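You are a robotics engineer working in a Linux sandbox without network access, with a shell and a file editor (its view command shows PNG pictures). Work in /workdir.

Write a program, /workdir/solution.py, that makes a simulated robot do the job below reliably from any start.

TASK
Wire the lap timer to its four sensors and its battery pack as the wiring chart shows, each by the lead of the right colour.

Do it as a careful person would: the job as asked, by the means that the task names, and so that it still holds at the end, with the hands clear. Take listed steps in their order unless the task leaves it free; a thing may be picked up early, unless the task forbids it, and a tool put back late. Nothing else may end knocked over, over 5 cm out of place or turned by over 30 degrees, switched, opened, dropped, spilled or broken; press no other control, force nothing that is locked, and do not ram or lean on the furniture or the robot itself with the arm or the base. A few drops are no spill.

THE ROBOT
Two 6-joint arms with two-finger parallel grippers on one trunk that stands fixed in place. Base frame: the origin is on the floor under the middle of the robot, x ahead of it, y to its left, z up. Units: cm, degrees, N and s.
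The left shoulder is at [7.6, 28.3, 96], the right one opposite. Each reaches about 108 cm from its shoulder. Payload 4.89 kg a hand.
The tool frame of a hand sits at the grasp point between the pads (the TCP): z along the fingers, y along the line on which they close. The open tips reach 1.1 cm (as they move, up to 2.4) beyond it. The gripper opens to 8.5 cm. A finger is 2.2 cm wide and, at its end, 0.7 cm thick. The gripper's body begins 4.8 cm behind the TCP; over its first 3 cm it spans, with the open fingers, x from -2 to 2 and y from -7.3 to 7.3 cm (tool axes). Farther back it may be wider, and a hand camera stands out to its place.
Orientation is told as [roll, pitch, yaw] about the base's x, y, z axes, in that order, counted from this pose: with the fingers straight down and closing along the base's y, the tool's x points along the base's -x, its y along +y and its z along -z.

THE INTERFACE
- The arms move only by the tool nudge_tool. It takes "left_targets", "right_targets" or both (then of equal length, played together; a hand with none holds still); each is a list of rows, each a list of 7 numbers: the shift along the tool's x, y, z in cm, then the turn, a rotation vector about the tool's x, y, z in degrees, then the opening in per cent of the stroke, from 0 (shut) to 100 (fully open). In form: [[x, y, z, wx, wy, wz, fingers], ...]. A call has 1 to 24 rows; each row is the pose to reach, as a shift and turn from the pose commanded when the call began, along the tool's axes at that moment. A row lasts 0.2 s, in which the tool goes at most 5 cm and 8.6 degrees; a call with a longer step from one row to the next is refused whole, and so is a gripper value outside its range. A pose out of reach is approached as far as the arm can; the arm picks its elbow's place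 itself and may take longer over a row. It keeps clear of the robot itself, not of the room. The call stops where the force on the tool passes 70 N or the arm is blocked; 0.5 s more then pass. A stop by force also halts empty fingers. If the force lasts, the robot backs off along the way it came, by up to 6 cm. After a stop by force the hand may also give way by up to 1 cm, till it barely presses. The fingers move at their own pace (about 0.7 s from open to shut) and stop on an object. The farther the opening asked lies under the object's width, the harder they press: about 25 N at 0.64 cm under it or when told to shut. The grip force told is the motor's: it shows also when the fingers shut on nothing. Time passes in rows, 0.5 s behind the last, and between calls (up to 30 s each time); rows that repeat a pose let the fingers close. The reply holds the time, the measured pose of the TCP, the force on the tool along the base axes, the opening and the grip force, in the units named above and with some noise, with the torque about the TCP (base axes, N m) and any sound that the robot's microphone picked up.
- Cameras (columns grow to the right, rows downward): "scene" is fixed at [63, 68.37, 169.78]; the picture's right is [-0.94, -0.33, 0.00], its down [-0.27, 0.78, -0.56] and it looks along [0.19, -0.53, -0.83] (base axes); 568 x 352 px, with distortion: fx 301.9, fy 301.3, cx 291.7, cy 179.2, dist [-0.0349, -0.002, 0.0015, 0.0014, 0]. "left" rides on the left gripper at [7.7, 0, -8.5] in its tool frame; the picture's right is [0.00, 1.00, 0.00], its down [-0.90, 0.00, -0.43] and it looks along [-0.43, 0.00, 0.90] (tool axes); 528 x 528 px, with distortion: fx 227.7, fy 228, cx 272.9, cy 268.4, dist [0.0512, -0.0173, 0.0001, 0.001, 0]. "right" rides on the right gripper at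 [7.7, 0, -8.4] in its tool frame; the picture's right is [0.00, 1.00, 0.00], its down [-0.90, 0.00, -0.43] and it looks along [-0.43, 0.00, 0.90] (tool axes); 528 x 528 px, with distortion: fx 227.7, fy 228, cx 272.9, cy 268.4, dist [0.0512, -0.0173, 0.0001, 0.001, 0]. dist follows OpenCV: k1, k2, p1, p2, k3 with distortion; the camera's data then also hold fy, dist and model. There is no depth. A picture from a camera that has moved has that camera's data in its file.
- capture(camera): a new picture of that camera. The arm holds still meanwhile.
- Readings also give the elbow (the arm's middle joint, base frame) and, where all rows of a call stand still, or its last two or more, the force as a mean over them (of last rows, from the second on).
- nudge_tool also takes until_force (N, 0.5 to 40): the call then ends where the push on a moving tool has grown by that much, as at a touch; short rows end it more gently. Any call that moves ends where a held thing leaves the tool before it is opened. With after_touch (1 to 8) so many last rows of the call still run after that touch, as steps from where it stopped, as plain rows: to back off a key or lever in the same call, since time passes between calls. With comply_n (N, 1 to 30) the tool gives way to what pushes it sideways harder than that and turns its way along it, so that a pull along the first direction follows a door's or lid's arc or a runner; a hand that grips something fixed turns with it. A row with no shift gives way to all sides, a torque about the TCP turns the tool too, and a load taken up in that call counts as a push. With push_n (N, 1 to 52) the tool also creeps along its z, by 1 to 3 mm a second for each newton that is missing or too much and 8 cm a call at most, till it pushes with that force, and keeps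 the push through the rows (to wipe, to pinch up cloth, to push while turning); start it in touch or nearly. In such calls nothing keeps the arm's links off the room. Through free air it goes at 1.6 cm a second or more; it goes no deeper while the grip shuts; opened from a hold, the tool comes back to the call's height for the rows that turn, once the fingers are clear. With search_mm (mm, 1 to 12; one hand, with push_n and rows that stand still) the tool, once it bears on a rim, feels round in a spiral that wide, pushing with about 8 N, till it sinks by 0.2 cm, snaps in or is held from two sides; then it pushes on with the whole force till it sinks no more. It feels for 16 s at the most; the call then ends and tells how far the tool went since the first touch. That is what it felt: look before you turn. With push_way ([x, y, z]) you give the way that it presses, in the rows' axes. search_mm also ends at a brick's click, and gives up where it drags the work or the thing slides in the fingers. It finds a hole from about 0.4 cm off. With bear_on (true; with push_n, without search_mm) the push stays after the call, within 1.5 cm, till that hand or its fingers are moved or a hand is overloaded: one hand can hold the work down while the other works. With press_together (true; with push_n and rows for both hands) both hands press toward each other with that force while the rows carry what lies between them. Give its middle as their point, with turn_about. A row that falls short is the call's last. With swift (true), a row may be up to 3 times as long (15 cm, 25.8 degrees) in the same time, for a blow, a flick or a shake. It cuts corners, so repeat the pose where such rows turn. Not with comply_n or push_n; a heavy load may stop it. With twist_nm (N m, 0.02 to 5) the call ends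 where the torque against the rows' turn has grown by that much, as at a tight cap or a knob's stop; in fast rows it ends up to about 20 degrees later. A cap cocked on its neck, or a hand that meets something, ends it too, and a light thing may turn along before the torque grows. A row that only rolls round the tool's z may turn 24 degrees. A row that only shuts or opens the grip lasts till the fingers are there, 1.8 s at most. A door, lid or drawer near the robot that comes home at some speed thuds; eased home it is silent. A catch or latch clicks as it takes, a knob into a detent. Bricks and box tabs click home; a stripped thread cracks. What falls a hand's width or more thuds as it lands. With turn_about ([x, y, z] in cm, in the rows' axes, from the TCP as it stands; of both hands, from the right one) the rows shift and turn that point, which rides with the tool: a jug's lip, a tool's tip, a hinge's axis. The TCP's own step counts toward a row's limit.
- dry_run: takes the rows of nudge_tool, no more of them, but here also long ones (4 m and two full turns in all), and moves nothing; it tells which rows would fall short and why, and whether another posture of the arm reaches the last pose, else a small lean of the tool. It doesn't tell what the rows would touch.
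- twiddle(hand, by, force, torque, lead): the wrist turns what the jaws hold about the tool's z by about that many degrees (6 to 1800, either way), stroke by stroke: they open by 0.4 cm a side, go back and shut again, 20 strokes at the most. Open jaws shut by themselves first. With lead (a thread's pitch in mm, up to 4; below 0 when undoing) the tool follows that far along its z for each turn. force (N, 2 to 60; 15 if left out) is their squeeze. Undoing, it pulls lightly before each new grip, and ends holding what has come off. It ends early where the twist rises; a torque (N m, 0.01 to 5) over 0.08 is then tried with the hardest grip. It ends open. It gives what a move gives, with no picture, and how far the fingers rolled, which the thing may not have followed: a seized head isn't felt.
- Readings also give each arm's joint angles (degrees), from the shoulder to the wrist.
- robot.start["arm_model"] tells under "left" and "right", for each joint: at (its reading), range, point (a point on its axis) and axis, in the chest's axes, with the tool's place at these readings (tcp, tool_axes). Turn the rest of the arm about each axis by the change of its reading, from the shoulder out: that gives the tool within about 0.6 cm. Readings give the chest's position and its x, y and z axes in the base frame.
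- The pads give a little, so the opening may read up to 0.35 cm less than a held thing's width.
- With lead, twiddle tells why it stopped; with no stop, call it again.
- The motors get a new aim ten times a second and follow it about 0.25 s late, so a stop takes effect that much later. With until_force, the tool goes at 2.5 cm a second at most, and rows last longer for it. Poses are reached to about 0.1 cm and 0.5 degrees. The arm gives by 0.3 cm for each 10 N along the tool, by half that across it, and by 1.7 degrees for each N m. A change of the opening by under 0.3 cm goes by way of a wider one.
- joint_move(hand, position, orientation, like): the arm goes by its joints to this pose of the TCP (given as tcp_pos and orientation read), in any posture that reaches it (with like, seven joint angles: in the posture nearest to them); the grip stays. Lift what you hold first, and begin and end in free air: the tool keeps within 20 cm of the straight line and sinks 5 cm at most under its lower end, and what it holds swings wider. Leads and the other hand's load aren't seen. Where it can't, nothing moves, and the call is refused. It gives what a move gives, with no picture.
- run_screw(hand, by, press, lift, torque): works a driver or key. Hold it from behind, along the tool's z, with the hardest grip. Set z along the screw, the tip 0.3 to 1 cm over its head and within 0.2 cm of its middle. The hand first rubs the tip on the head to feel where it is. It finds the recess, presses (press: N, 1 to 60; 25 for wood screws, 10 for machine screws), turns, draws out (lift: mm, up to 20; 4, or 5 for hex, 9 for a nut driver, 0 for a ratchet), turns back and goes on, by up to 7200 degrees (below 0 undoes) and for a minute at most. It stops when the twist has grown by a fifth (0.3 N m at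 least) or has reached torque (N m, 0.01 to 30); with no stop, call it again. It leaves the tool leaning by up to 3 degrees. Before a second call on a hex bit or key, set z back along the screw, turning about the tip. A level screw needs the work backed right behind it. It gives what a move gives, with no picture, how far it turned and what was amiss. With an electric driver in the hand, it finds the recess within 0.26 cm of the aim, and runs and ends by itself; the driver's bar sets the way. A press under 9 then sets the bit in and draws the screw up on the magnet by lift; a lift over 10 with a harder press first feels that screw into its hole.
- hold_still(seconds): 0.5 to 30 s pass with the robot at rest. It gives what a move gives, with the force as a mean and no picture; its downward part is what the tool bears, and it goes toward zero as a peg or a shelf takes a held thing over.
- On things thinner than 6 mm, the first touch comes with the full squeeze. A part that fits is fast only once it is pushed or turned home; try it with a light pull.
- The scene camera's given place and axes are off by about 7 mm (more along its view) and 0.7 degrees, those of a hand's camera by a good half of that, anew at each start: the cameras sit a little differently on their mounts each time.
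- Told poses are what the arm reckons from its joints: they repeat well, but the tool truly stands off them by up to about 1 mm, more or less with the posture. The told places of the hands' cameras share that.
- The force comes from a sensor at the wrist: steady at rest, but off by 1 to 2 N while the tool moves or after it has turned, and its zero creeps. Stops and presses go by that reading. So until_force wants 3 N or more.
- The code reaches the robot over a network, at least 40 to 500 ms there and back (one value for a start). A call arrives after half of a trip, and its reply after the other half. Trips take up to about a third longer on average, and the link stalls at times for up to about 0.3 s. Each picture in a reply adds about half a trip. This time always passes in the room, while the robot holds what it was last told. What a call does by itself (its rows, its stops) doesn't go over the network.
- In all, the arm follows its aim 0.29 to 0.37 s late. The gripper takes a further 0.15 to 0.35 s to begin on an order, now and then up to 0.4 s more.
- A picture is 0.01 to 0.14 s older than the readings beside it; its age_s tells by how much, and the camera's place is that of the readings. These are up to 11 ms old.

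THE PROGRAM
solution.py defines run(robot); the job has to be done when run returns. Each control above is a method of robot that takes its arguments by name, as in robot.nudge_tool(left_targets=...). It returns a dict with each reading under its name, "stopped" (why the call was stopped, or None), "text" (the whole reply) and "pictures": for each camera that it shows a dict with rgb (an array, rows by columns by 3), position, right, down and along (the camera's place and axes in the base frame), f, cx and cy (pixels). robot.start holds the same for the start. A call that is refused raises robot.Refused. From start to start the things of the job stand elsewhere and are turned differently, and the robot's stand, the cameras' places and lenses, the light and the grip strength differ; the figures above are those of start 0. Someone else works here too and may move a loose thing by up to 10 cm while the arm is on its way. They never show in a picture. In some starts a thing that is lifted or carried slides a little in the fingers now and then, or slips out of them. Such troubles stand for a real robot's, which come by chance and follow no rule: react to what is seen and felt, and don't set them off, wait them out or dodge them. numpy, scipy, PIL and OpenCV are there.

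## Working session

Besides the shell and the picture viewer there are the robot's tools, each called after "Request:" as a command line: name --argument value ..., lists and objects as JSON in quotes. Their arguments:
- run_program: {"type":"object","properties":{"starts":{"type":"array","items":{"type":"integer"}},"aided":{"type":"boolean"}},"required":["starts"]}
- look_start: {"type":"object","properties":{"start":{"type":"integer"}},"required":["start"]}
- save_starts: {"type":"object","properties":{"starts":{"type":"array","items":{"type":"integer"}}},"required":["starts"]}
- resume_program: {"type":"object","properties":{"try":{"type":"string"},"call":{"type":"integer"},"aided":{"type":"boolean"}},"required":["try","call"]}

Start 0 reads:
time: 0.0
left_tcp_pos: [63.67, 35.38, 109.88]
left_orientation: [0.0, 0.0, 0.0]
left_ft_force: [0.0, 0.0, 0.0]
left_ft_torque: [0.0, 0.0, 0.0]
left_width: 8.52
left_gripper_force: 0.1
left_joint angles: [-6.8, 10.1, 0.0, 85.4, 95.5, 90.0, -6.8]
left_elbow: [13.5, 42.19, 137.8]
right_tcp_pos: [54.68, -12.25, 111.02]
right_orientation: [0.0, 0.0, 0.0]
right_ft_force: [0.0, 0.0, 0.0]
right_ft_torque: [0.0, 0.0, 0.0]
right_width: 8.52
right_gripper_force: 0.2
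right_joint angles: [17.8, 8.6, 0.0, 85.5, 94.2, 90.0, 17.8]
right_elbow: [11.79, -39.41, 137.99]
chest position: [-0.01, 0.01, 96.01]
chest axes: [[1.0, 0.0, 0.0], [0.0, 1.0, 0.0], [0.0, 0.0, 1.0]]
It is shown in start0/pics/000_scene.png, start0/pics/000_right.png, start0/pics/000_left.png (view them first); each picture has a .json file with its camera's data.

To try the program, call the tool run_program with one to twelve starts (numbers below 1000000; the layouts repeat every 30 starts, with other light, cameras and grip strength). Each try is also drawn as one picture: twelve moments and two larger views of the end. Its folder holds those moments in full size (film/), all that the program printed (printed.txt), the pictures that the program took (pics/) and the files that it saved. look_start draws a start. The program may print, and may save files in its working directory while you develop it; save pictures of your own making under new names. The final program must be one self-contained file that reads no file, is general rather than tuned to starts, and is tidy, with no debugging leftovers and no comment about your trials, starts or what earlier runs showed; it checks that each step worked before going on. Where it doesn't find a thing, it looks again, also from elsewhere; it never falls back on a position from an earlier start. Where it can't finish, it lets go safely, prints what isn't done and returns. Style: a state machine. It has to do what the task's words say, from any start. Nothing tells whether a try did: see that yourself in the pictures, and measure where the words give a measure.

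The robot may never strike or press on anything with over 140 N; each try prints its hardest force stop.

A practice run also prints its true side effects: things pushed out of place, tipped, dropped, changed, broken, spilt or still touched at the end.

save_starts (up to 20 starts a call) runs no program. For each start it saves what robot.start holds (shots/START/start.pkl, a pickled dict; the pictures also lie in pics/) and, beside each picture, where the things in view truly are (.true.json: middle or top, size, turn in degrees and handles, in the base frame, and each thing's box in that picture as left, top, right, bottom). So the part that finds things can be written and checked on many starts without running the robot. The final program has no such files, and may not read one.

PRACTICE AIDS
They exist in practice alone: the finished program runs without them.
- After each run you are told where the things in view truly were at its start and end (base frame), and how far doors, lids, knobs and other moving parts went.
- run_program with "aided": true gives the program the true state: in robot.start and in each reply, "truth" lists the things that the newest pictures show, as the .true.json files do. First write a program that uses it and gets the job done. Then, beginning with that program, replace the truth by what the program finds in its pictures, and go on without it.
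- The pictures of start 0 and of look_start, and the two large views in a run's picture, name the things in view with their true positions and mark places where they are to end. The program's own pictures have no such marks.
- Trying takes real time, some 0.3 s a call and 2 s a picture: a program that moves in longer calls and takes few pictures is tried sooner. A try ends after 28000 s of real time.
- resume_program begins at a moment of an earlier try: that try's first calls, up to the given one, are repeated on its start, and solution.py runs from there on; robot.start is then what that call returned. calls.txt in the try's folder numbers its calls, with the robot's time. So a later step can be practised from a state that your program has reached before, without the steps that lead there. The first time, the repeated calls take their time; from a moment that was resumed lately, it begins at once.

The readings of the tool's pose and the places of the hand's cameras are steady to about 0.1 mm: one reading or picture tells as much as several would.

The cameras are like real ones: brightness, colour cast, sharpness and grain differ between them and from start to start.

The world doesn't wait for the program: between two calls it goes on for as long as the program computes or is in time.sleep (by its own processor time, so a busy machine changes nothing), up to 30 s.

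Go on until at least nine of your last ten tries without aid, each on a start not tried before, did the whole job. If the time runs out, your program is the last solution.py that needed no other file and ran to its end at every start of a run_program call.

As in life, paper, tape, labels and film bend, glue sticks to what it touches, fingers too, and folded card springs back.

```bash
cd /workdir; ls -laR . | head -50; for f in start0/pics/*.json; do echo $f; cat $f; echo; done; nproc; free -g; python3 -c "import sys,numpy,scipy,cv2,PIL;print(sys.version,numpy.__version__,scipy.__version__,cv2.__version__,PIL.__version__)"
```

```text
.:
total 16
drwxr-xr-x  4 agent agent 4096 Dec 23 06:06 .
drwxr-xr-x 22 root  root  4096 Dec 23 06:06 ..
drwxr-xr-x  2 agent agent 4096 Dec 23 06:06 pics
drwxr-xr-x  3 agent agent 4096 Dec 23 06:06 start0

./pics:
total 8
drwxr-xr-x 2 agent agent 4096 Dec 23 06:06 .
drwxr-xr-x 4 agent agent 4096 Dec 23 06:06 ..

./start0:
total 12
drwxr-xr-x 3 agent agent 4096 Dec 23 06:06 .
drwxr-xr-x 4 agent agent 4096 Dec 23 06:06 ..
drwxr-xr-x 2 agent agent 4096 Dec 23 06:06 pics

./start0/pics:
total 1024
drwxr-xr-x 2 agent agent   4096 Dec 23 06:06 .
drwxr-xr-x 3 agent agent   4096 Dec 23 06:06 ..
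-rw-r--r-- 1 agent agent    271 Jan  1  1970 000_left.json
-rw-r--r-- 1 agent agent 390763 Jan  1  1970 000_left.png
-rw-r--r-- 1 agent agent    270 Jan  1  1970 000_right.json
-rw-r--r-- 1 agent agent 335029 Jan  1  1970 000_right.png
-rw-r--r-- 1 agent agent    273 Jan  1  1970 000_scene.json
-rw-r--r-- 1 agent agent 297447 Jan  1  1970 000_scene.png
start0/pics/000_left.json
{"position": [55.93, 35.32, 118.35], "right": [-0.0021, 1.0, -0.0003], "down": [0.9025, 0.0021, 0.4307], "along": [0.4307, 0.0006, -0.9025], "f": 227.7, "cx": 272.9, "cy": 268.4, "fy": 228.0, "dist": [0.0512, -0.0173, 0.0001, 0.001, 0], "model": "radial", "age_s": 0.105}
start0/pics/000_right.json
{"position": [46.97, -12.28, 119.46], "right": [-0.001, 1.0, 0.0005], "down": [0.9025, 0.0007, 0.4307], "along": [0.4307, 0.0008, -0.9025], "f": 227.7, "cx": 272.9, "cy": 268.4, "fy": 228.0, "dist": [0.0512, -0.0173, 0.0001, 0.001, 0], "model": "radial", "age_s": 0.095}
start0/pics/000_scene.json
{"position": [63.0, 68.37, 169.78], "right": [-0.9447, -0.328, 0.0], "down": [-0.2707, 0.7797, -0.5646], "along": [0.1852, -0.5334, -0.8254], "f": 301.9, "cx": 291.7, "cy": 179.2, "fy": 301.3, "dist": [-0.0349, -0.002, 0.0015, 0.0014, 0], "model": "radial", "age_s": 0.088}
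2
               total        used        free      shared  buff/cache   available
Mem:               3           0           3           0           0           3
Swap:              0           0           0
3.13.15 (main, Aug  5 2026, 12:25:43) [GCC 15.3.0] 2.3.5 1.16.1 4.12.0 12.3.0
```

View /workdir/start0/pics/000_scene.png

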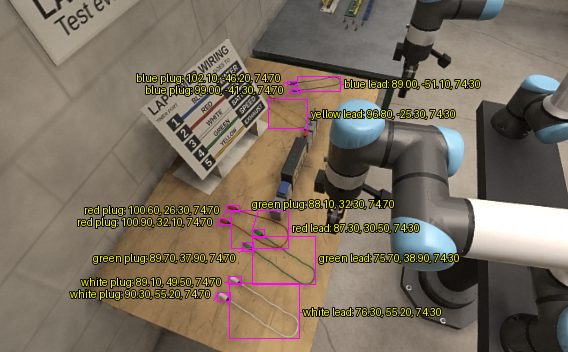

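View /workdir/start0/pics/000_right.png

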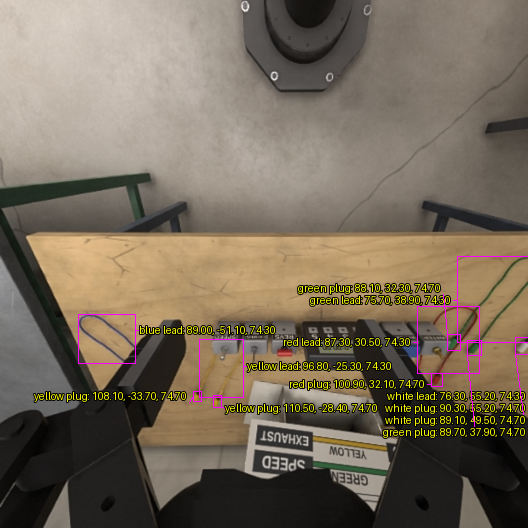

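View /workdir/start0/pics/000_left.png

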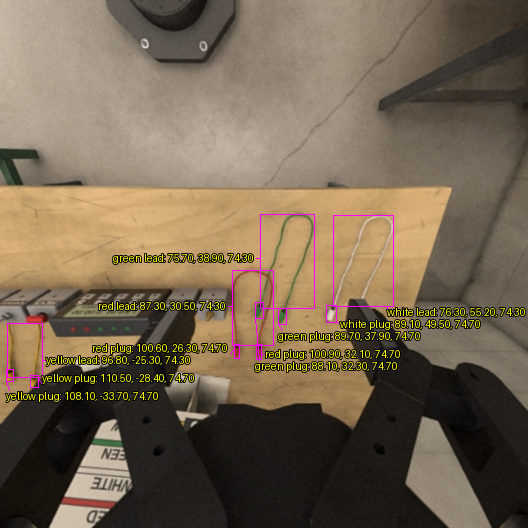

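Request:
save_starts --starts '[0,1,2,3,4,5,6,7,8,9]'

```text
shots/0: start.pkl, pics/000_scene.true.json, pics/000_right.true.json, pics/000_left.true.json
shots/1: start.pkl, pics/000_scene.true.json, pics/000_right.true.json, pics/000_left.true.json
shots/2: start.pkl, pics/000_scene.true.json, pics/000_right.true.json, pics/000_left.true.json
shots/3: start.pkl, pics/000_scene.true.json, pics/000_right.true.json, pics/000_left.true.json
shots/4: start.pkl, pics/000_scene.true.json, pics/000_right.true.json, pics/000_left.true.json
shots/5: start.pkl, pics/000_scene.true.json, pics/000_right.true.json, pics/000_left.true.json
shots/6: start.pkl, pics/000_scene.true.json, pics/000_right.true.json, pics/000_left.true.json
shots/7: start.pkl, pics/000_scene.true.json, pics/000_right.true.json, pics/000_left.true.json
shots/8: start.pkl, pics/000_scene.true.json, pics/000_right.true.json, pics/000_left.true.json
shots/9: start.pkl, pics/000_scene.true.json, pics/000_right.true.json, pics/000_left.true.json
```

Request:
look_start --start 1

```text
time: 0.0
left_tcp_pos: [58.44, 25.86, 113.47]
left_orientation: [0.0, 0.0, 0.0]
left_ft_force: [0.0, 0.0, 0.0]
left_ft_torque: [0.0, 0.0, 0.0]
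left_width: 8.53
left_gripper_force: 0.0
left_joint angles: [3.0, 5.4, 0.0, 85.6, 91.0, 90.0, 3.0]
left_elbow: [10.0, 41.09, 138.31]
right_tcp_pos: [57.68, -29.09, 107.95]
right_orientation: [0.0, 0.0, 0.0]
right_ft_force: [0.0, 0.0, 0.0]
right_ft_torque: [0.0, 0.0, 0.0]
right_width: 8.53
right_gripper_force: 0.0
right_joint angles: [-0.6, 3.9, 0.0, 95.3, 99.1, 90.0, -0.6]
right_elbow: [8.89, -41.32, 138.42]
chest position: [0.01, 0.01, 96.0]
chest axes: [[1.0, 0.0, 0.0], [0.0, 1.0, 0.0], [0.0, 0.0, 1.0]]
pictures: runs/002_start1/pics/000_scene.png, runs/002_start1/pics/000_right.png, runs/002_start1/pics/000_left.png
```

```bash
cd /workdir; ls -R shots/0 runs; cat shots/0/pics/000_scene.true.json; echo; cat shots/0/pics/000_right.true.json; python3 -c "
import pickle
d=pickle.load(open('shots/0/start.pkl','rb'))
for k,v in d.items():
    if k=='pictures':
        for c,p in v.items(): print(c,{a:(b.shape if hasattr(b,'shape') else b) for a,b in p.items()})
    else: print(k,':',v)
"
```

```text
runs:
002_start1

runs/002_start1:
pics

runs/002_start1/pics:
000_left.json
000_left.png
000_right.json
000_right.png
000_scene.json
000_scene.png

shots/0:
pics
start.pkl

shots/0/pics:
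000_left.json
000_left.png
000_left.true.json
000_right.json
000_right.png
000_right.true.json
000_scene.json
000_scene.png
000_scene.true.json
{"time_s": 0.0, "things": [{"name": "blue lead", "centre": [89.0, -51.1, 74.3], "corners": [[97.1, -42.5, 74.7], [80.1, -54.3, 74.2], [82.7, -57.9, 74.2], [100.2, -47.4, 74.7]], "top_z": 74.7, "box": [297, 76, 340, 91]}, {"name": "blue plug", "centre": [99.0, -41.3, 74.7], "size": [1.4, 1.4, 4.8], "yaw": -58.0, "tilt": 90, "foot_top_z": [74.0, 75.4], "box": [290, 89, 300, 92]}, {"name": "blue plug", "centre": [102.1, -46.2, 74.7], "size": [1.4, 1.4, 4.8], "yaw": -58.0, "tilt": 90, "foot_top_z": [74.0, 75.4], "box": [287, 81, 297, 85]}, {"name": "red lead", "centre": [87.3, 30.5, 74.3], "corners": [[79.5, 34.8, 74.6], [78.9, 28.5, 74.2], [98.5, 26.4, 74.7], [98.8, 32.2, 74.7]], "top_z": 74.7, "box": [231, 210, 288, 248]}, {"name": "red plug", "centre": [100.9, 32.1, 74.7], "size": [1.4, 1.4, 4.8], "yaw": -93.0, "tilt": 90, "foot_top_z": [74.0, 75.4], "box": [219, 218, 231, 224]}, {"name": "red plug", "centre": [100.6, 26.3, 74.7], "size": [1.4, 1.4, 4.8], "yaw": -93.0, "tilt": 90, "foot_top_z": [74.0, 75.4], "box": [226, 205, 239, 211]}, {"name": "white lead", "centre": [76.3, 55.2, 74.3], "corners": [[67.2, 59.0, 74.2], [66.5, 54.9, 74.2], [87.0, 50.0, 74.7], [88.2, 55.6, 74.7]], "top_z": 74.7, "box": [229, 283, 299, 338]}, {"name": "white plug", "centre": [90.3, 55.2, 74.7], "size": [1.4, 1.4, 4.8], "yaw": -102.0, "tilt": 90, "foot_top_z": [74.0, 75.4], "box": [217, 292, 230, 301]}, {"name": "white plug", "centre": [89.1, 49.5, 74.7], "size": [1.4, 1.4, 4.8], "yaw": -102.0, "tilt": 90, "foot_top_z": [74.0, 75.4], "box": [228, 276, 241, 284]}, {"name": "green lead", "centre": [75.7, 38.9, 74.3], "corners": [[66.9, 43.3, 74.2], [66.0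, 39.3, 74.2], [86.0, 32.9, 74.7], [87.6, 38.5, 74.7]], "top_z": 74.7, "box": [252, 236, 315, 284]}, {"name": "green plug", "centre": [89.7, 37.9, 74.7], "size": [1.4, 1.4, 4.8], "yaw": -106.0, "tilt": 90, "foot_top_z": [74.0, 75.4], "box": [242, 242, 253, 251]}, {"name": "green plug", "centre": [88.1, 32.3, 74.7], "size": [1.4, 1.4, 4.8], "yaw": -106.0, "tilt": 90, "foot_top_z": [74.0, 75.4], "box": [252, 229, 264, 237]}, {"name": "yellow lead", "centre": [96.8, -25.3, 74.3], "corners": [[89.3, -19.6, 74.2], [87.7, -23.3, 74.2], [106.1, -32.8, 74.7], [108.5, -27.5, 74.7]], "top_z": 74.7, "box": [268, 99, 307, 128]}, {"name": "yellow plug", "centre": [110.5, -28.4, 74.7], "size": [1.4, 1.4, 4.8], "yaw": -115.0, "tilt": 90, "foot_top_z": [74.0, 75.4]}, {"name": "yellow plug", "centre": [108.1, -33.7, 74.7], "size": [1.4, 1.4, 4.8], "yaw": -115.0, "tilt": 90, "foot_top_z": [74.0, 75.4]}]}
{"time_s": 0.0, "things": [{"name": "blue lead", "centre": [89.0, -51.1, 74.3], "corners": [[97.1, -42.5, 74.7], [80.1, -54.3, 74.2], [82.7, -57.9, 74.2], [100.2, -47.4, 74.7]], "top_z": 74.7, "box": [78, 314, 135, 363]}, {"name": "blue plug", "centre": [99.0, -41.3, 74.7], "size": [1.4, 1.4, 4.8], "yaw": -58.0, "tilt": 90, "foot_top_z": [74.0, 75.4]}, {"name": "blue plug", "centre": [102.1, -46.2, 74.7], "size": [1.4, 1.4, 4.8], "yaw": -58.0, "tilt": 90, "foot_top_z": [74.0, 75.4]}, {"name": "red lead", "centre": [87.3, 30.5, 74.3], "corners": [[79.5, 34.8, 74.6], [78.9, 28.5, 74.2], [98.5, 26.4, 74.7], [98.8, 32.2, 74.7]], "top_z": 74.7, "box": [417, 306, 479, 373]}, {"name": "red plug", "centre": [100.9, 32.1, 74.7], "size": [1.4, 1.4, 4.8], "yaw": -93.0, "tilt": 90, "foot_top_z": [74.0, 75.4], "box": [431, 373, 442, 386]}, {"name": "red plug", "centre": [100.6, 26.3, 74.7], "size": [1.4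, 1.4, 4.8], "yaw": -93.0, "tilt": 90, "foot_top_z": [74.0, 75.4]}, {"name": "white lead", "centre": [76.3, 55.2, 74.3], "corners": [[67.2, 59.0, 74.2], [66.5, 54.9, 74.2], [87.0, 50.0, 74.7], [88.2, 55.6, 74.7]], "top_z": 74.7, "box": [529, 303, 557, 343]}, {"name": "white plug", "centre": [90.3, 55.2, 74.7], "size": [1.4, 1.4, 4.8], "yaw": -102.0, "tilt": 90, "foot_top_z": [74.0, 75.4], "box": [537, 342, 552, 358]}, {"name": "white plug", "centre": [89.1, 49.5, 74.7], "size": [1.4, 1.4, 4.8], "yaw": -102.0, "tilt": 90, "foot_top_z": [74.0, 75.4], "box": [515, 337, 531, 354]}, {"name": "green lead", "centre": [75.7, 38.9, 74.3], "corners": [[66.9, 43.3, 74.2], [66.0, 39.3, 74.2], [86.0, 32.9, 74.7], [87.6, 38.5, 74.7]], "top_z": 74.7, "box": [457, 256, 541, 342]}, {"name": "green plug", "centre": [89.7, 37.9, 74.7], "size": [1.4, 1.4, 4.8], "yaw": -106.0, "tilt": 90, "foot_top_z": [74.0, 75.4], "box": [467, 340, 481, 355]}, {"name": "green plug", "centre": [88.1, 32.3, 74.7], "size": [1.4, 1.4, 4.8], "yaw": -106.0, "tilt": 90, "foot_top_z": [74.0, 75.4], "box": [447, 334, 460, 350]}, {"name": "yellow lead", "centre": [96.8, -25.3, 74.3], "corners": [[89.3, -19.6, 74.2], [87.7, -23.3, 74.2], [106.1, -32.8, 74.7], [108.5, -27.5, 74.7]], "top_z": 74.7, "box": [199, 339, 243, 397]}, {"name": "yellow plug", "centre": [110.5, -28.4, 74.7], "size": [1.4, 1.4, 4.8], "yaw": -115.0, "tilt": 90, "foot_top_z": [74.0, 75.4], "box": [213, 395, 221, 407]}, {"name": "yellow plug", "centre": [108.1, -33.7, 74.7], "size": [1.4, 1.4, 4.8], "yaw": -115.0, "tilt": 90, "foot_top_z": [74.0, 75.4], "box": [193, 391, 201, 401]}]}stopped : None
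text : time: 0.0
left_tcp_pos: [63.67, 35.38, 109.88]
left_orientation: [0.0, 0.0, 0.0]
left_ft_force: [0.0, 0.0, 0.0]
left_ft_torque: [0.0, 0.0, 0.0]
left_width: 8.52
left_gripper_force: 0.1
left_joint angles: [-6.8, 10.1, 0.0, 85.4, 95.5, 90.0, -6.8]
left_elbow: [13.5, 42.19, 137.8]
right_tcp_pos: [54.68, -12.25, 111.02]
right_orientation: [0.0, 0.0, 0.0]
right_ft_force: [0.0, 0.0, 0.0]
right_ft_torque: [0.0, 0.0, 0.0]
right_width: 8.52
right_gripper_force: 0.2
right_joint angles: [17.8, 8.6, 0.0, 85.5, 94.2, 90.0, 17.8]
right_elbow: [11.79, -39.41, 137.99]
chest position: [-0.01, 0.01, 96.01]
chest axes: [[1.0, 0.0, 0.0], [0.0, 1.0, 0.0], [0.0, 0.0, 1.0]]
time : 0.0
left_tcp_pos : [63.67, 35.38, 109.88]
left_orientation : [0.0, 0.0, 0.0]
left_ft_force : [0.0, 0.0, 0.0]
left_ft_torque : [0.0, 0.0, 0.0]
left_width : 8.52
left_gripper_force : 0.1
left_joint angles : [-6.8, 10.1, 0.0, 85.4, 95.5, 90.0, -6.8]
left_elbow : [13.5, 42.19, 137.8]
right_tcp_pos : [54.68, -12.25, 111.02]
right_orientation : [0.0, 0.0, 0.0]
right_ft_force : [0.0, 0.0, 0.0]
right_ft_torque : [0.0, 0.0, 0.0]
right_width : 8.52
right_gripper_force : 0.2
right_joint angles : [17.8, 8.6, 0.0, 85.5, 94.2, 90.0, 17.8]
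right_elbow : [11.79, -39.41, 137.99]
chest position : [-0.01, 0.01, 96.01]
chest axes : [[1.0, 0.0, 0.0], [0.0, 1.0, 0.0], [0.0, 0.0, 1.0]]
scene {'position': (3,), 'right': (3,), 'down': (3,), 'along': (3,), 'f': 301.9, 'cx': 291.7, 'cy': 179.2, 'fy': 301.3, 'dist': (5,), 'model': 'radial', 'age_s': 0.088, 'rgb': (352, 568, 3)}
right {'position': (3,), 'right': (3,), 'down': (3,), 'along': (3,), 'f': 227.7, 'cx': 272.9, 'cy': 268.4, 'fy': 228.0, 'dist': (5,), 'model': 'radial', 'age_s': 0.095, 'rgb': (528, 528, 3)}
left {'position': (3,), 'right': (3,), 'down': (3,), 'along': (3,), 'f': 227.7, 'cx': 272.9, 'cy': 268.4, 'fy': 228.0, 'dist': (5,), 'model': 'radial', 'age_s': 0.105, 'rgb': (528, 528, 3)}
arm_model : {'left': {'at': [-6.79, 10.12, 0.0, 85.4, 95.54, 89.99, -6.76], 'range': [[-170.0, 170.0], [-95.0, 112.0], [0.0, 0.0], [2.0, 164.0], [-66.0, 273.0], [-170.0, 170.0], [-175.0, 175.0]], 'point': [[6.0, 42.0, 0.0], [7.63, 28.3, 0.0], [7.63, 28.3, 0.0], [13.5, 42.19, 41.84], [52.24, 46.8, 38.07], [53.74, 34.19, 38.07], [63.68, 35.37, 28.08]], 'axis': [[0.0, 0.0, -1.0], [-0.1182, 0.993, 0.0], [0.0, 0.0, 0.0], [-0.1182, 0.993, 0.0], [0.1182, -0.993, 0.0], [0.993, 0.1182, 0.0005], [-0.0005, 0.0002, 1.0]], 'slides': [False, False, False, False, False, False, False], 'tcp': [63.68, 35.37, 13.87], 'tool_axes': [[-1.0, -0.0005, -0.0005], [-0.0004, 1.0, -0.0002], [0.0005, -0.0002, -1.0]]}, 'right': {'at': [17.82, 8.58, 0.0, 85.54, 94.16, 89.98, 17.84], 'range': [[-170.0, 170.0], [-95.0, 112.0], [0.0, 0.0], [2.0, 164.0], [-66.0, 273.0], [-170.0, 170.0], [-175.0, 175.0]], 'point': [[6.0, -42.0, 0.0], [1.78, -28.86, 0.0], [1.78, -28.86, 0.0], [11.82, -39.39, 42.02], [49.05, -27.43, 39.21], [45.16, -15.34, 39.21], [54.68, -12.27, 29.21]], 'axis': [[0.0, 0.0, 1.0], [-0.306, 0.952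, 0.0], [0.0, 0.0, 0.0], [-0.306, 0.952, 0.0], [0.306, -0.952, 0.0], [-0.952, -0.306, -0.0006], [0.0005, 0.0006, -1.0]], 'slides': [False, False, False, False, False, False, False], 'tcp': [54.69, -12.26, 15.01], 'tool_axes': [[-1.0, 0.0004, -0.0005], [0.0004, 1.0, 0.0006], [0.0005, 0.0006, -1.0]]}}
```

```bash
cd /workdir; mkdir -p tmp; python3 -c "
from PIL import Image
ims=[Image.open(f'shots/{i}/pics/000_scene.png') for i in range(10)]
print([i.size for i in ims])
W=Image.new('RGB',(568*3,352*4))
for i,m in enumerate(ims): W.paste(m,((i%3)*568,(i//3)*352))
W.save('tmp/scenes.png')
"
```

```text
[(568, 352), (568, 352), (568, 352), (568, 352), (568, 352), (568, 352), (568, 352), (568, 352), (568, 352), (568, 352)]
```

View /workdir/tmp/scenes.png

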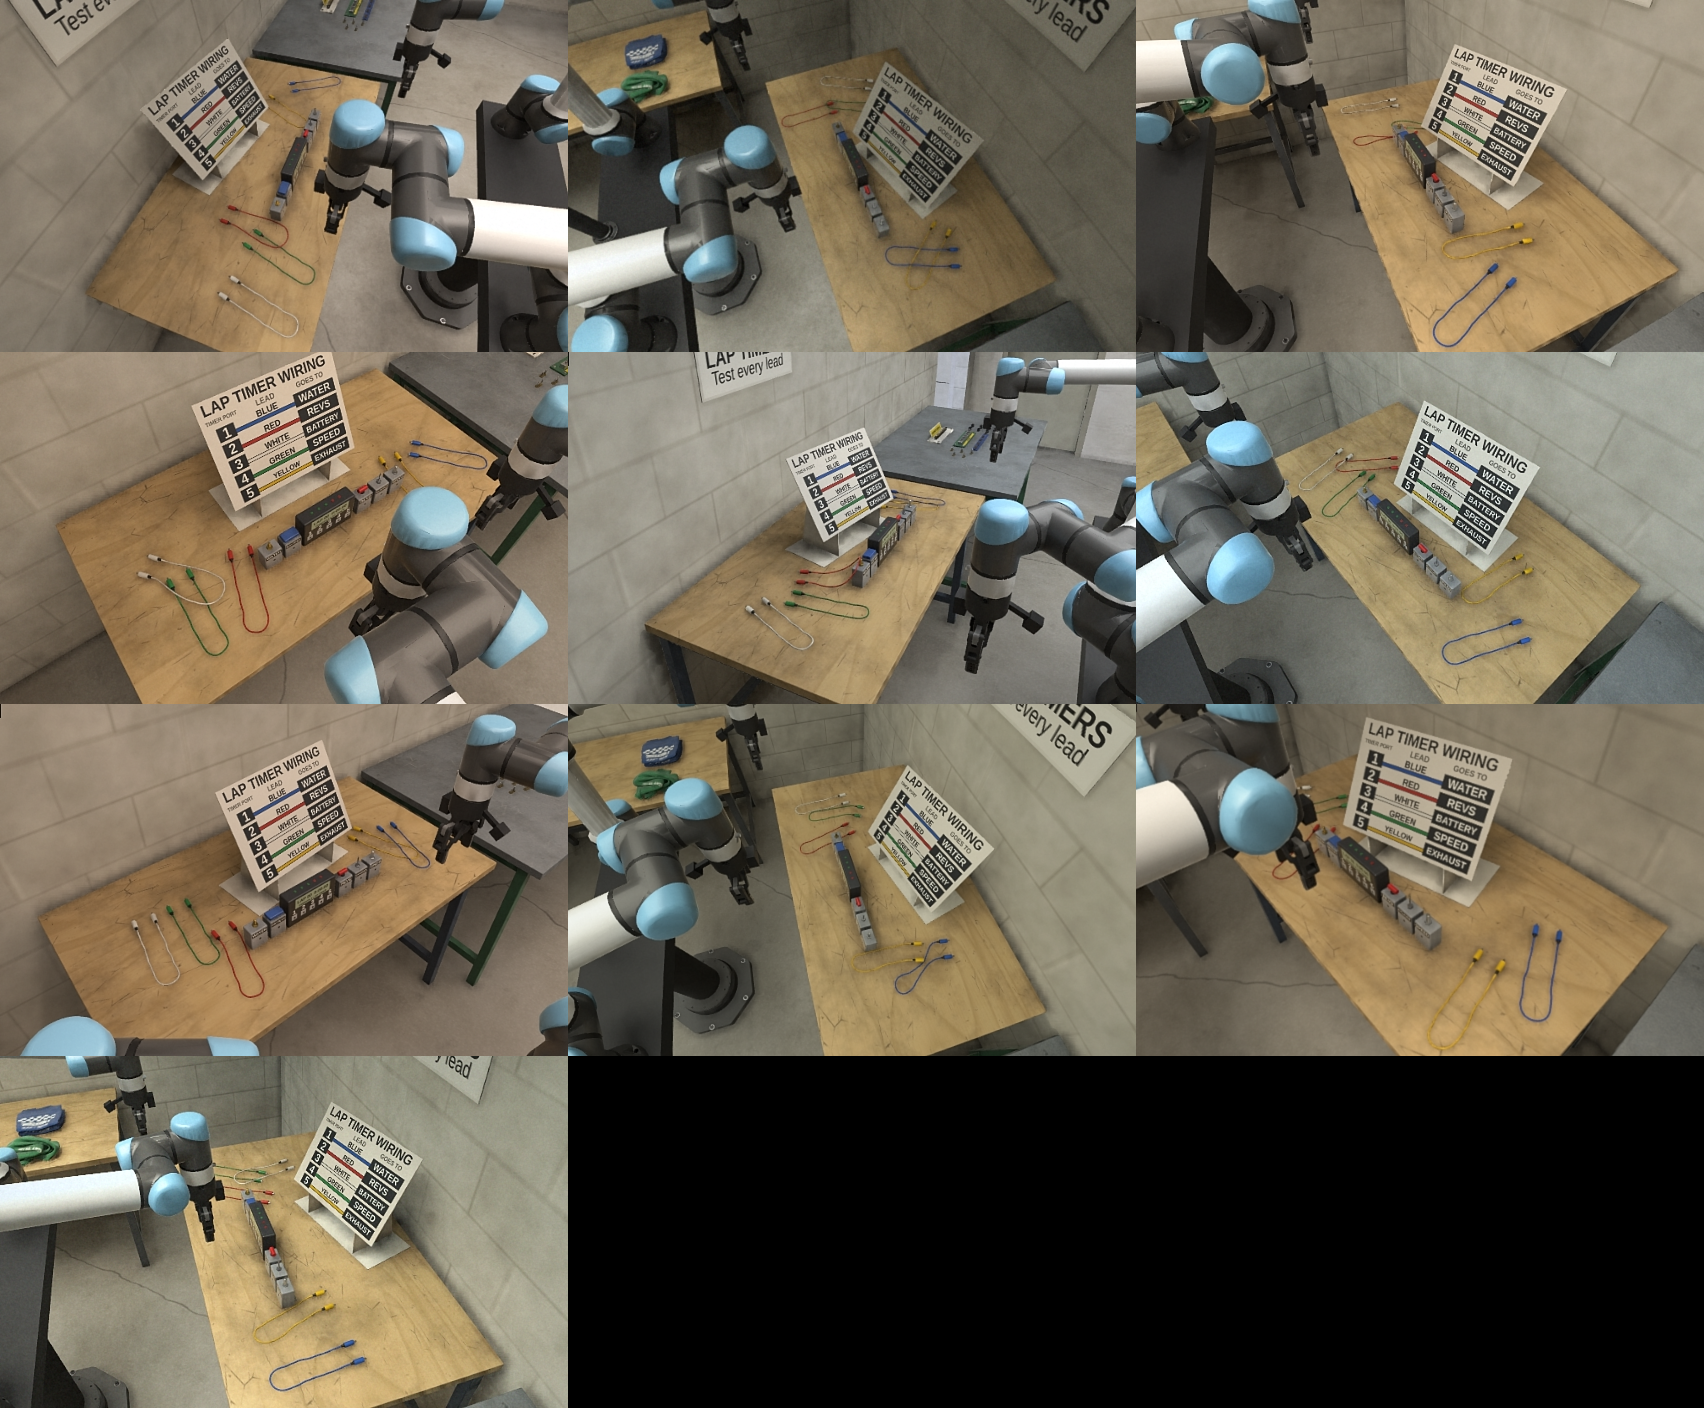

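Request:
save_starts --starts '[10,11,12,13,14,15,16,17,18,19,20,21,22,23,24,25,26,27,28,29]'

```text
shots/10: start.pkl, pics/000_scene.true.json, pics/000_right.true.json, pics/000_left.true.json
shots/11: start.pkl, pics/000_scene.true.json, pics/000_right.true.json, pics/000_left.true.json
shots/12: start.pkl, pics/000_scene.true.json, pics/000_right.true.json, pics/000_left.true.json
shots/13: start.pkl, pics/000_scene.true.json, pics/000_right.true.json, pics/000_left.true.json
shots/14: start.pkl, pics/000_scene.true.json, pics/000_right.true.json, pics/000_left.true.json
shots/15: start.pkl, pics/000_scene.true.json, pics/000_right.true.json, pics/000_left.true.json
shots/16: start.pkl, pics/000_scene.true.json, pics/000_right.true.json, pics/000_left.true.json
shots/17: start.pkl, pics/000_scene.true.json, pics/000_right.true.json, pics/000_left.true.json
shots/18: start.pkl, pics/000_scene.true.json, pics/000_right.true.json, pics/000_left.true.json
shots/19: start.pkl, pics/000_scene.true.json, pics/000_right.true.json, pics/000_left.true.json
shots/20: start.pkl, pics/000_scene.true.json, pics/000_right.true.json, pics/000_left.true.json
shots/21: start.pkl, pics/000_scene.true.json, pics/000_right.true.json, pics/000_left.true.json
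shots/22: start.pkl, pics/000_scene.true.json, pics/000_right.true.json, pics/000_left.true.json
shots/23: start.pkl, pics/000_scene.true.json, pics/000_right.true.json, pics/000_left.true.json
shots/24: start.pkl, pics/000_scene.true.json, pics/000_right.true.json, pics/000_left.true.json
shots/25: start.pkl, pics/000_scene.true.json, pics/000_right.true.json, pics/000_left.true.json
shots/26: start.pkl, pics/000_scene.true.json, pics/000_right.true.json, pics/000_left.true.json
shots/27: start.pkl, pics/000_scene.true.json, pics/000_right.true.json, pics/000_left.true.json
shots/28: start.pkl, pics/000_scene.true.json, pics/000_right.true.json, pics/000_left.true.json
shots/29: start.pkl, pics/000_scene.true.json, pics/000_right.true.json, pics/000_left.true.json
```

```bash
cd /workdir; python3 -c "
from PIL import Image
a=Image.open('shots/3/pics/000_scene.png').crop((180,0,440,240)).resize((1040,960),Image.LANCZOS)
a.save('tmp/a.png')
"
```

```text
(no output)
```

View /workdir/tmp/a.png

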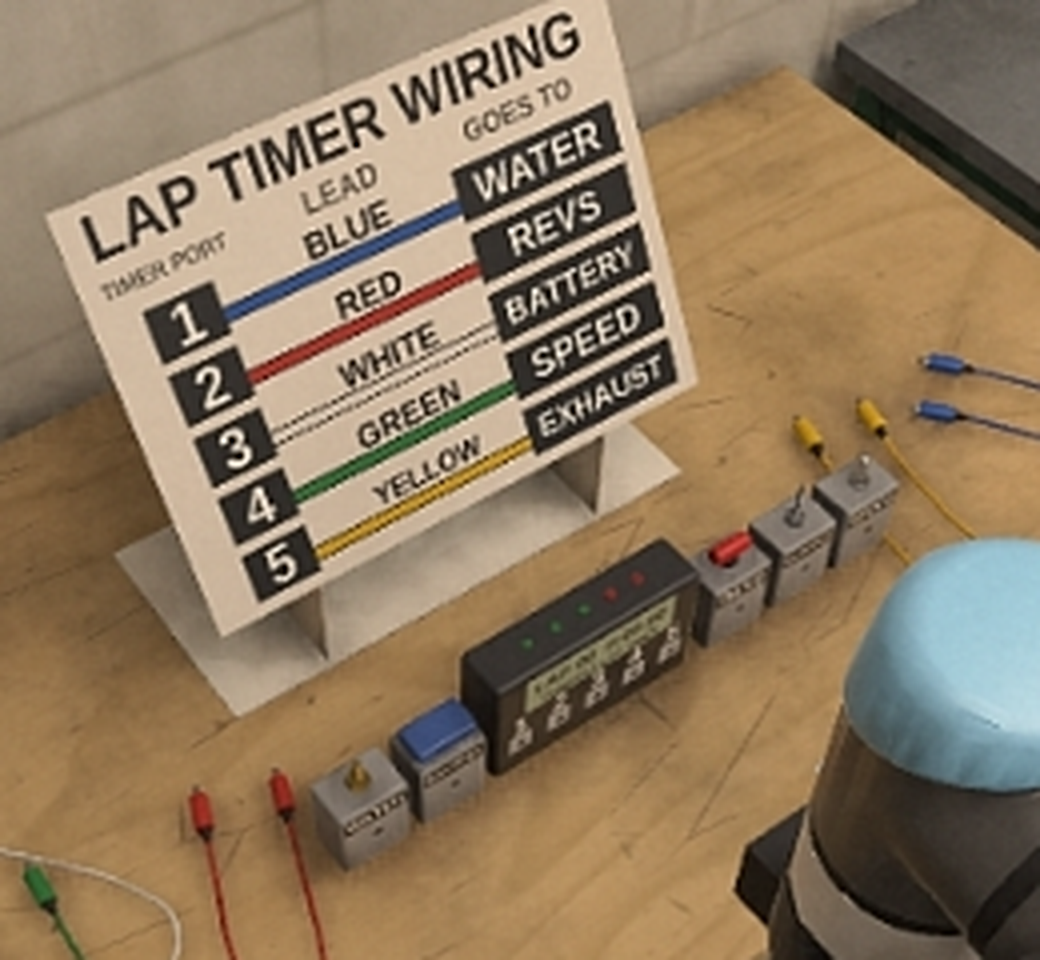

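```bash
cd /workdir; python3 -c "
from PIL import Image
for k in (1,2):
  ims=[Image.open(f'shots/{i}/pics/000_scene.png') for i in range(10*k,10*k+10)]
  W=Image.new('RGB',(568*3,352*4))
  for i,m in enumerate(ims): W.paste(m,((i%3)*568,(i//3)*352))
  W.save(f'tmp/scenes{k}.png')
"
python3 - <<'E'
import json,glob,pickle
for i in range(30):
    T={}
    for c in ('scene','left','right'):
        for t in json.load(open(f'/workdir/shots/{i}/pics/000_{c}.true.json'))['things']:
            T[(t['name'],tuple(t['centre']))]=t
    d=pickle.load(open(f'/workdir/shots/{i}/start.pkl','rb'))
    s=''
    for (n,c),t in sorted(T.items()):
        if 'plug' in n: s+=f" {n[0]}({c[0]:.0f},{c[1]:.0f},{t['yaw']:.0f})"
    zs=sorted(set(c[2] for (n,c) in T if 'plug' in n))
    print(i,zs,s, set(n for n,c in T if 'plug' not in n and 'lead' not in n) or '', d['chest position'])
E
```

```text
0 [74.7]  b(99,-41,-58) b(102,-46,-58) g(88,32,-106) g(90,38,-106) r(101,26,-93) r(101,32,-93) w(89,50,-102) w(90,55,-102) y(108,-34,-115) y(110,-28,-115)  [-0.01, 0.01, 96.01]
1 [74.6, 74.7]  b(103,-54,-111) b(105,-49,-111) g(105,19,-123) g(108,24,-123) r(86,27,-90) r(86,32,-90) w(106,35,-121) w(110,40,-121) y(103,-38,-57) y(106,-43,-53)  [0.01, 0.01, 96.0]
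2 [74.7]  b(87,-50,-70) b(89,-56,-70) g(106,22,-70) g(108,17,-70) r(88,20,-53) r(91,16,-53) w(92,40,-99) w(92,46,-99) y(100,-46,-99) y(101,-41,-99)  [-0.01, 0.01, 96.01]
3 [74.7]  b(94,-38,-51) b(98,-43,-51) g(98,44,-93) g(99,49,-93) r(95,26,-110) r(97,31,-110) w(106,54,-54) w(109,49,-54) y(97,-33,-106) y(99,-28,-106)  [-0.02, -0.01, 96.0]
4 [74.7]  b(100,-50,-88) g(99,38,-81) g(100,32,-81) r(102,27,-70) r(104,22,-70) w(106,40,-110) w(108,46,-110) y(99,-34,-68) y(100,-40,-74)  [-0.01, 0.03, 96.01]
5 [74.7]  b(90,-64,-113) b(92,-58,-113) g(91,22,-81) g(93,18,-72) r(103,17,-125) r(106,22,-125) w(91,40,-75) w(93,34,-73) y(108,-49,-107) y(110,-43,-107)  [-0.01, 0.01, 95.98]
6 [74.7]  b(97,-58,-103) b(98,-53,-98) g(109,21,-97) g(110,27,-97) r(93,15,-92) r(93,21,-92) w(110,32,-100) w(111,37,-100) y(101,-41,-74) y(103,-46,-72)  [0.0, -0.02, 96.01]
7 [74.7]  b(109,-35,-99) b(110,-29,-99) g(98,38,-120) g(100,43,-120) r(91,34,-75) r(92,29,-77) w(94,54,-88) w(94,48,-88) y(99,-33,-106) y(101,-28,-106)  [-0.02, -0.02, 95.99]
8 [74.7]  b(106,-44,-61) b(108,-49,-61) g(101,34,-113) g(103,40,-113) r(87,30,-58) r(90,25,-58) w(93,49,-128) w(97,54,-128) y(90,-39,-75) y(91,-45,-75)  [0.01, -0.02, 96.0]
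9 [74.7]  b(96,-43,-86) b(96,-48,-86) g(92,38,-123) g(95,43,-123) r(91,24,-122) r(94,29,-122) w(105,48,-78) w(106,43,-78) y(94,-23,-83) y(95,-29,-83)  [0.02, 0.0, 96.02]
10 [74.7]  b(108,-36,-72) b(110,-41,-72) g(104,19,-93) g(105,25,-93) r(98,19,-74) r(99,14,-74) w(87,44,-58) w(90,39,-58) y(97,-29,-81) y(98,-34,-81)  [-0.01, 0.01, 95.99]
11 [74.7]  b(102,-45,-65) b(104,-50,-65) g(94,33,-115) g(97,38,-115) r(99,25,-67) r(101,20,-67) w(99,48,-108) w(100,53,-108) y(91,-24,-59) y(94,-29,-59)  [0.02, 0.0, 96.01]
12 [74.7]  b(109,-47,-107) b(111,-42,-107) g(99,33,-90) g(100,28,-91) r(90,30,-103) r(92,36,-104) w(104,45,-56) w(108,40,-56) y(96,-28,-61) y(99,-33,-63)  [0.01, -0.0, 96.01]
13 [74.7]  b(111,-46,-99) b(112,-40,-99) g(107,31,-86) g(107,25,-86) w(94,43,-59) w(95,38,-70) y(104,-34,-83) y(104,-40,-83)  [0.01, 0.01, 96.0]
14 [74.7]  b(95,-45,-72) b(96,-50,-76) g(102,43,-77) g(103,37,-77) r(90,24,-97) r(91,30,-97) w(95,54,-84) w(95,48,-84) y(99,-37,-61) y(102,-42,-57)  [-0.0, 0.0, 96.0]
15 [74.7]  b(86,-58,-113) b(88,-53,-113) g(104,30,-65) g(107,24,-65) r(87,32,-88) r(87,26,-88) w(89,48,-80) w(90,42,-80) y(95,-39,-102) y(96,-33,-102)  [0.01, 0.01, 96.02]
16 [74.7]  b(87,-43,-89) b(87,-49,-89) g(105,36,-103) g(106,42,-103) r(91,29,-58) r(94,24,-58) w(100,53,-88) w(100,48,-88) y(106,-30,-96) y(107,-24,-96)  [0.0, 0.0, 96.01]
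17 [74.7]  b(93,-51,-120) b(96,-46,-120) g(102,26,-125) g(104,32,-119) r(91,24,-108) r(93,29,-108) w(110,43,-91) w(111,49,-88) y(108,-37,-108) y(110,-32,-108)  [0.01, -0.01, 96.0]
18 [74.7]  b(108,-48,-107) b(110,-43,-107) g(108,33,-58) g(111,28,-58) r(89,28,-74) r(90,22,-74) w(96,52,-66) w(98,47,-66) y(108,-35,-92) y(108,-29,-92)  [0.01, -0.0, 96.0]
19 [74.7]  b(101,-51,-90) b(101,-45,-90) g(91,45,-88) g(91,39,-88) r(91,29,-58) r(94,24,-58) w(110,32,-106) w(111,38,-106) y(105,-37,-103) y(107,-31,-103)  [-0.01, 0.01, 96.02]
20 [74.7]  b(96,-46,-70) b(98,-52,-70) g(101,37,-100) g(102,43,-93) r(92,37,-85) r(92,31,-90) w(107,31,-109) w(109,36,-109) y(90,-37,-90)  [0.0, 0.0, 96.0]
21 [74.7]  b(86,-45,-64) b(89,-50,-64) g(104,32,-79) g(105,27,-79) r(98,20,-93) r(98,26,-93) w(86,50,-124) y(94,-34,-62) y(97,-40,-62)  [-0.01, -0.02, 95.97]
22 [74.7]  b(106,-45,-105) g(97,33,-112) g(99,38,-112) r(93,21,-67) r(95,16,-67) w(90,46,-108) w(91,52,-108) y(109,-32,-74) y(112,-38,-68)  [0.02, 0.01, 95.99]
23 [74.7]  b(111,-52,-93) b(112,-46,-93) g(88,28,-114) g(91,34,-114) r(94,23,-66) r(96,17,-66) w(109,36,-73) w(111,31,-73) y(91,-42,-127) y(95,-37,-127)  [-0.01, 0.01, 96.01]
24 [74.7]  b(95,-50,-85) b(95,-56,-85) g(89,29,-117) g(92,34,-117) r(93,17,-103) r(94,22,-103) w(109,42,-62) w(112,37,-62) y(90,-34,-83) y(91,-40,-83)  [0.01, 0.01, 96.0]
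25 [74.7]  b(101,-48,-109) b(103,-42,-109) g(106,43,-56) g(110,38,-56) r(93,41,-88) r(93,35,-88) w(110,48,-103) w(111,54,-103) y(93,-40,-95) y(94,-34,-92)  [-0.0, -0.01, 96.01]
26 [74.7]  b(102,-40,-60) b(105,-45,-60) g(100,44,-64) g(103,39,-64) r(94,23,-113) r(97,29,-113) w(108,45,-101) w(109,50,-101) y(93,-30,-118) y(95,-25,-118)  [0.01, -0.0, 96.01]
27 [74.7]  b(92,-37,-92) b(92,-31,-92) g(103,23,-95) g(104,28,-95) r(91,23,-123) r(94,28,-123) w(110,37,-90) w(110,42,-90) y(108,-38,-105) y(110,-32,-105)  [0.01, -0.0, 96.0]
28 [74.7]  b(110,-36,-84) b(110,-42,-84) g(99,38,-124) g(102,43,-124) r(87,23,-102) r(88,29,-102) w(92,42,-85) w(92,36,-85) y(91,-33,-89) y(91,-38,-89)  [-0.01, 0.0, 96.01]
29 [74.7]  b(100,-43,-89) g(88,34,-70) g(90,28,-71) r(99,21,-113) r(101,26,-113) w(104,44,-92) w(104,50,-92) y(93,-30,-95) y(94,-24,-95)  [-0.0, 0.01, 96.01]
```

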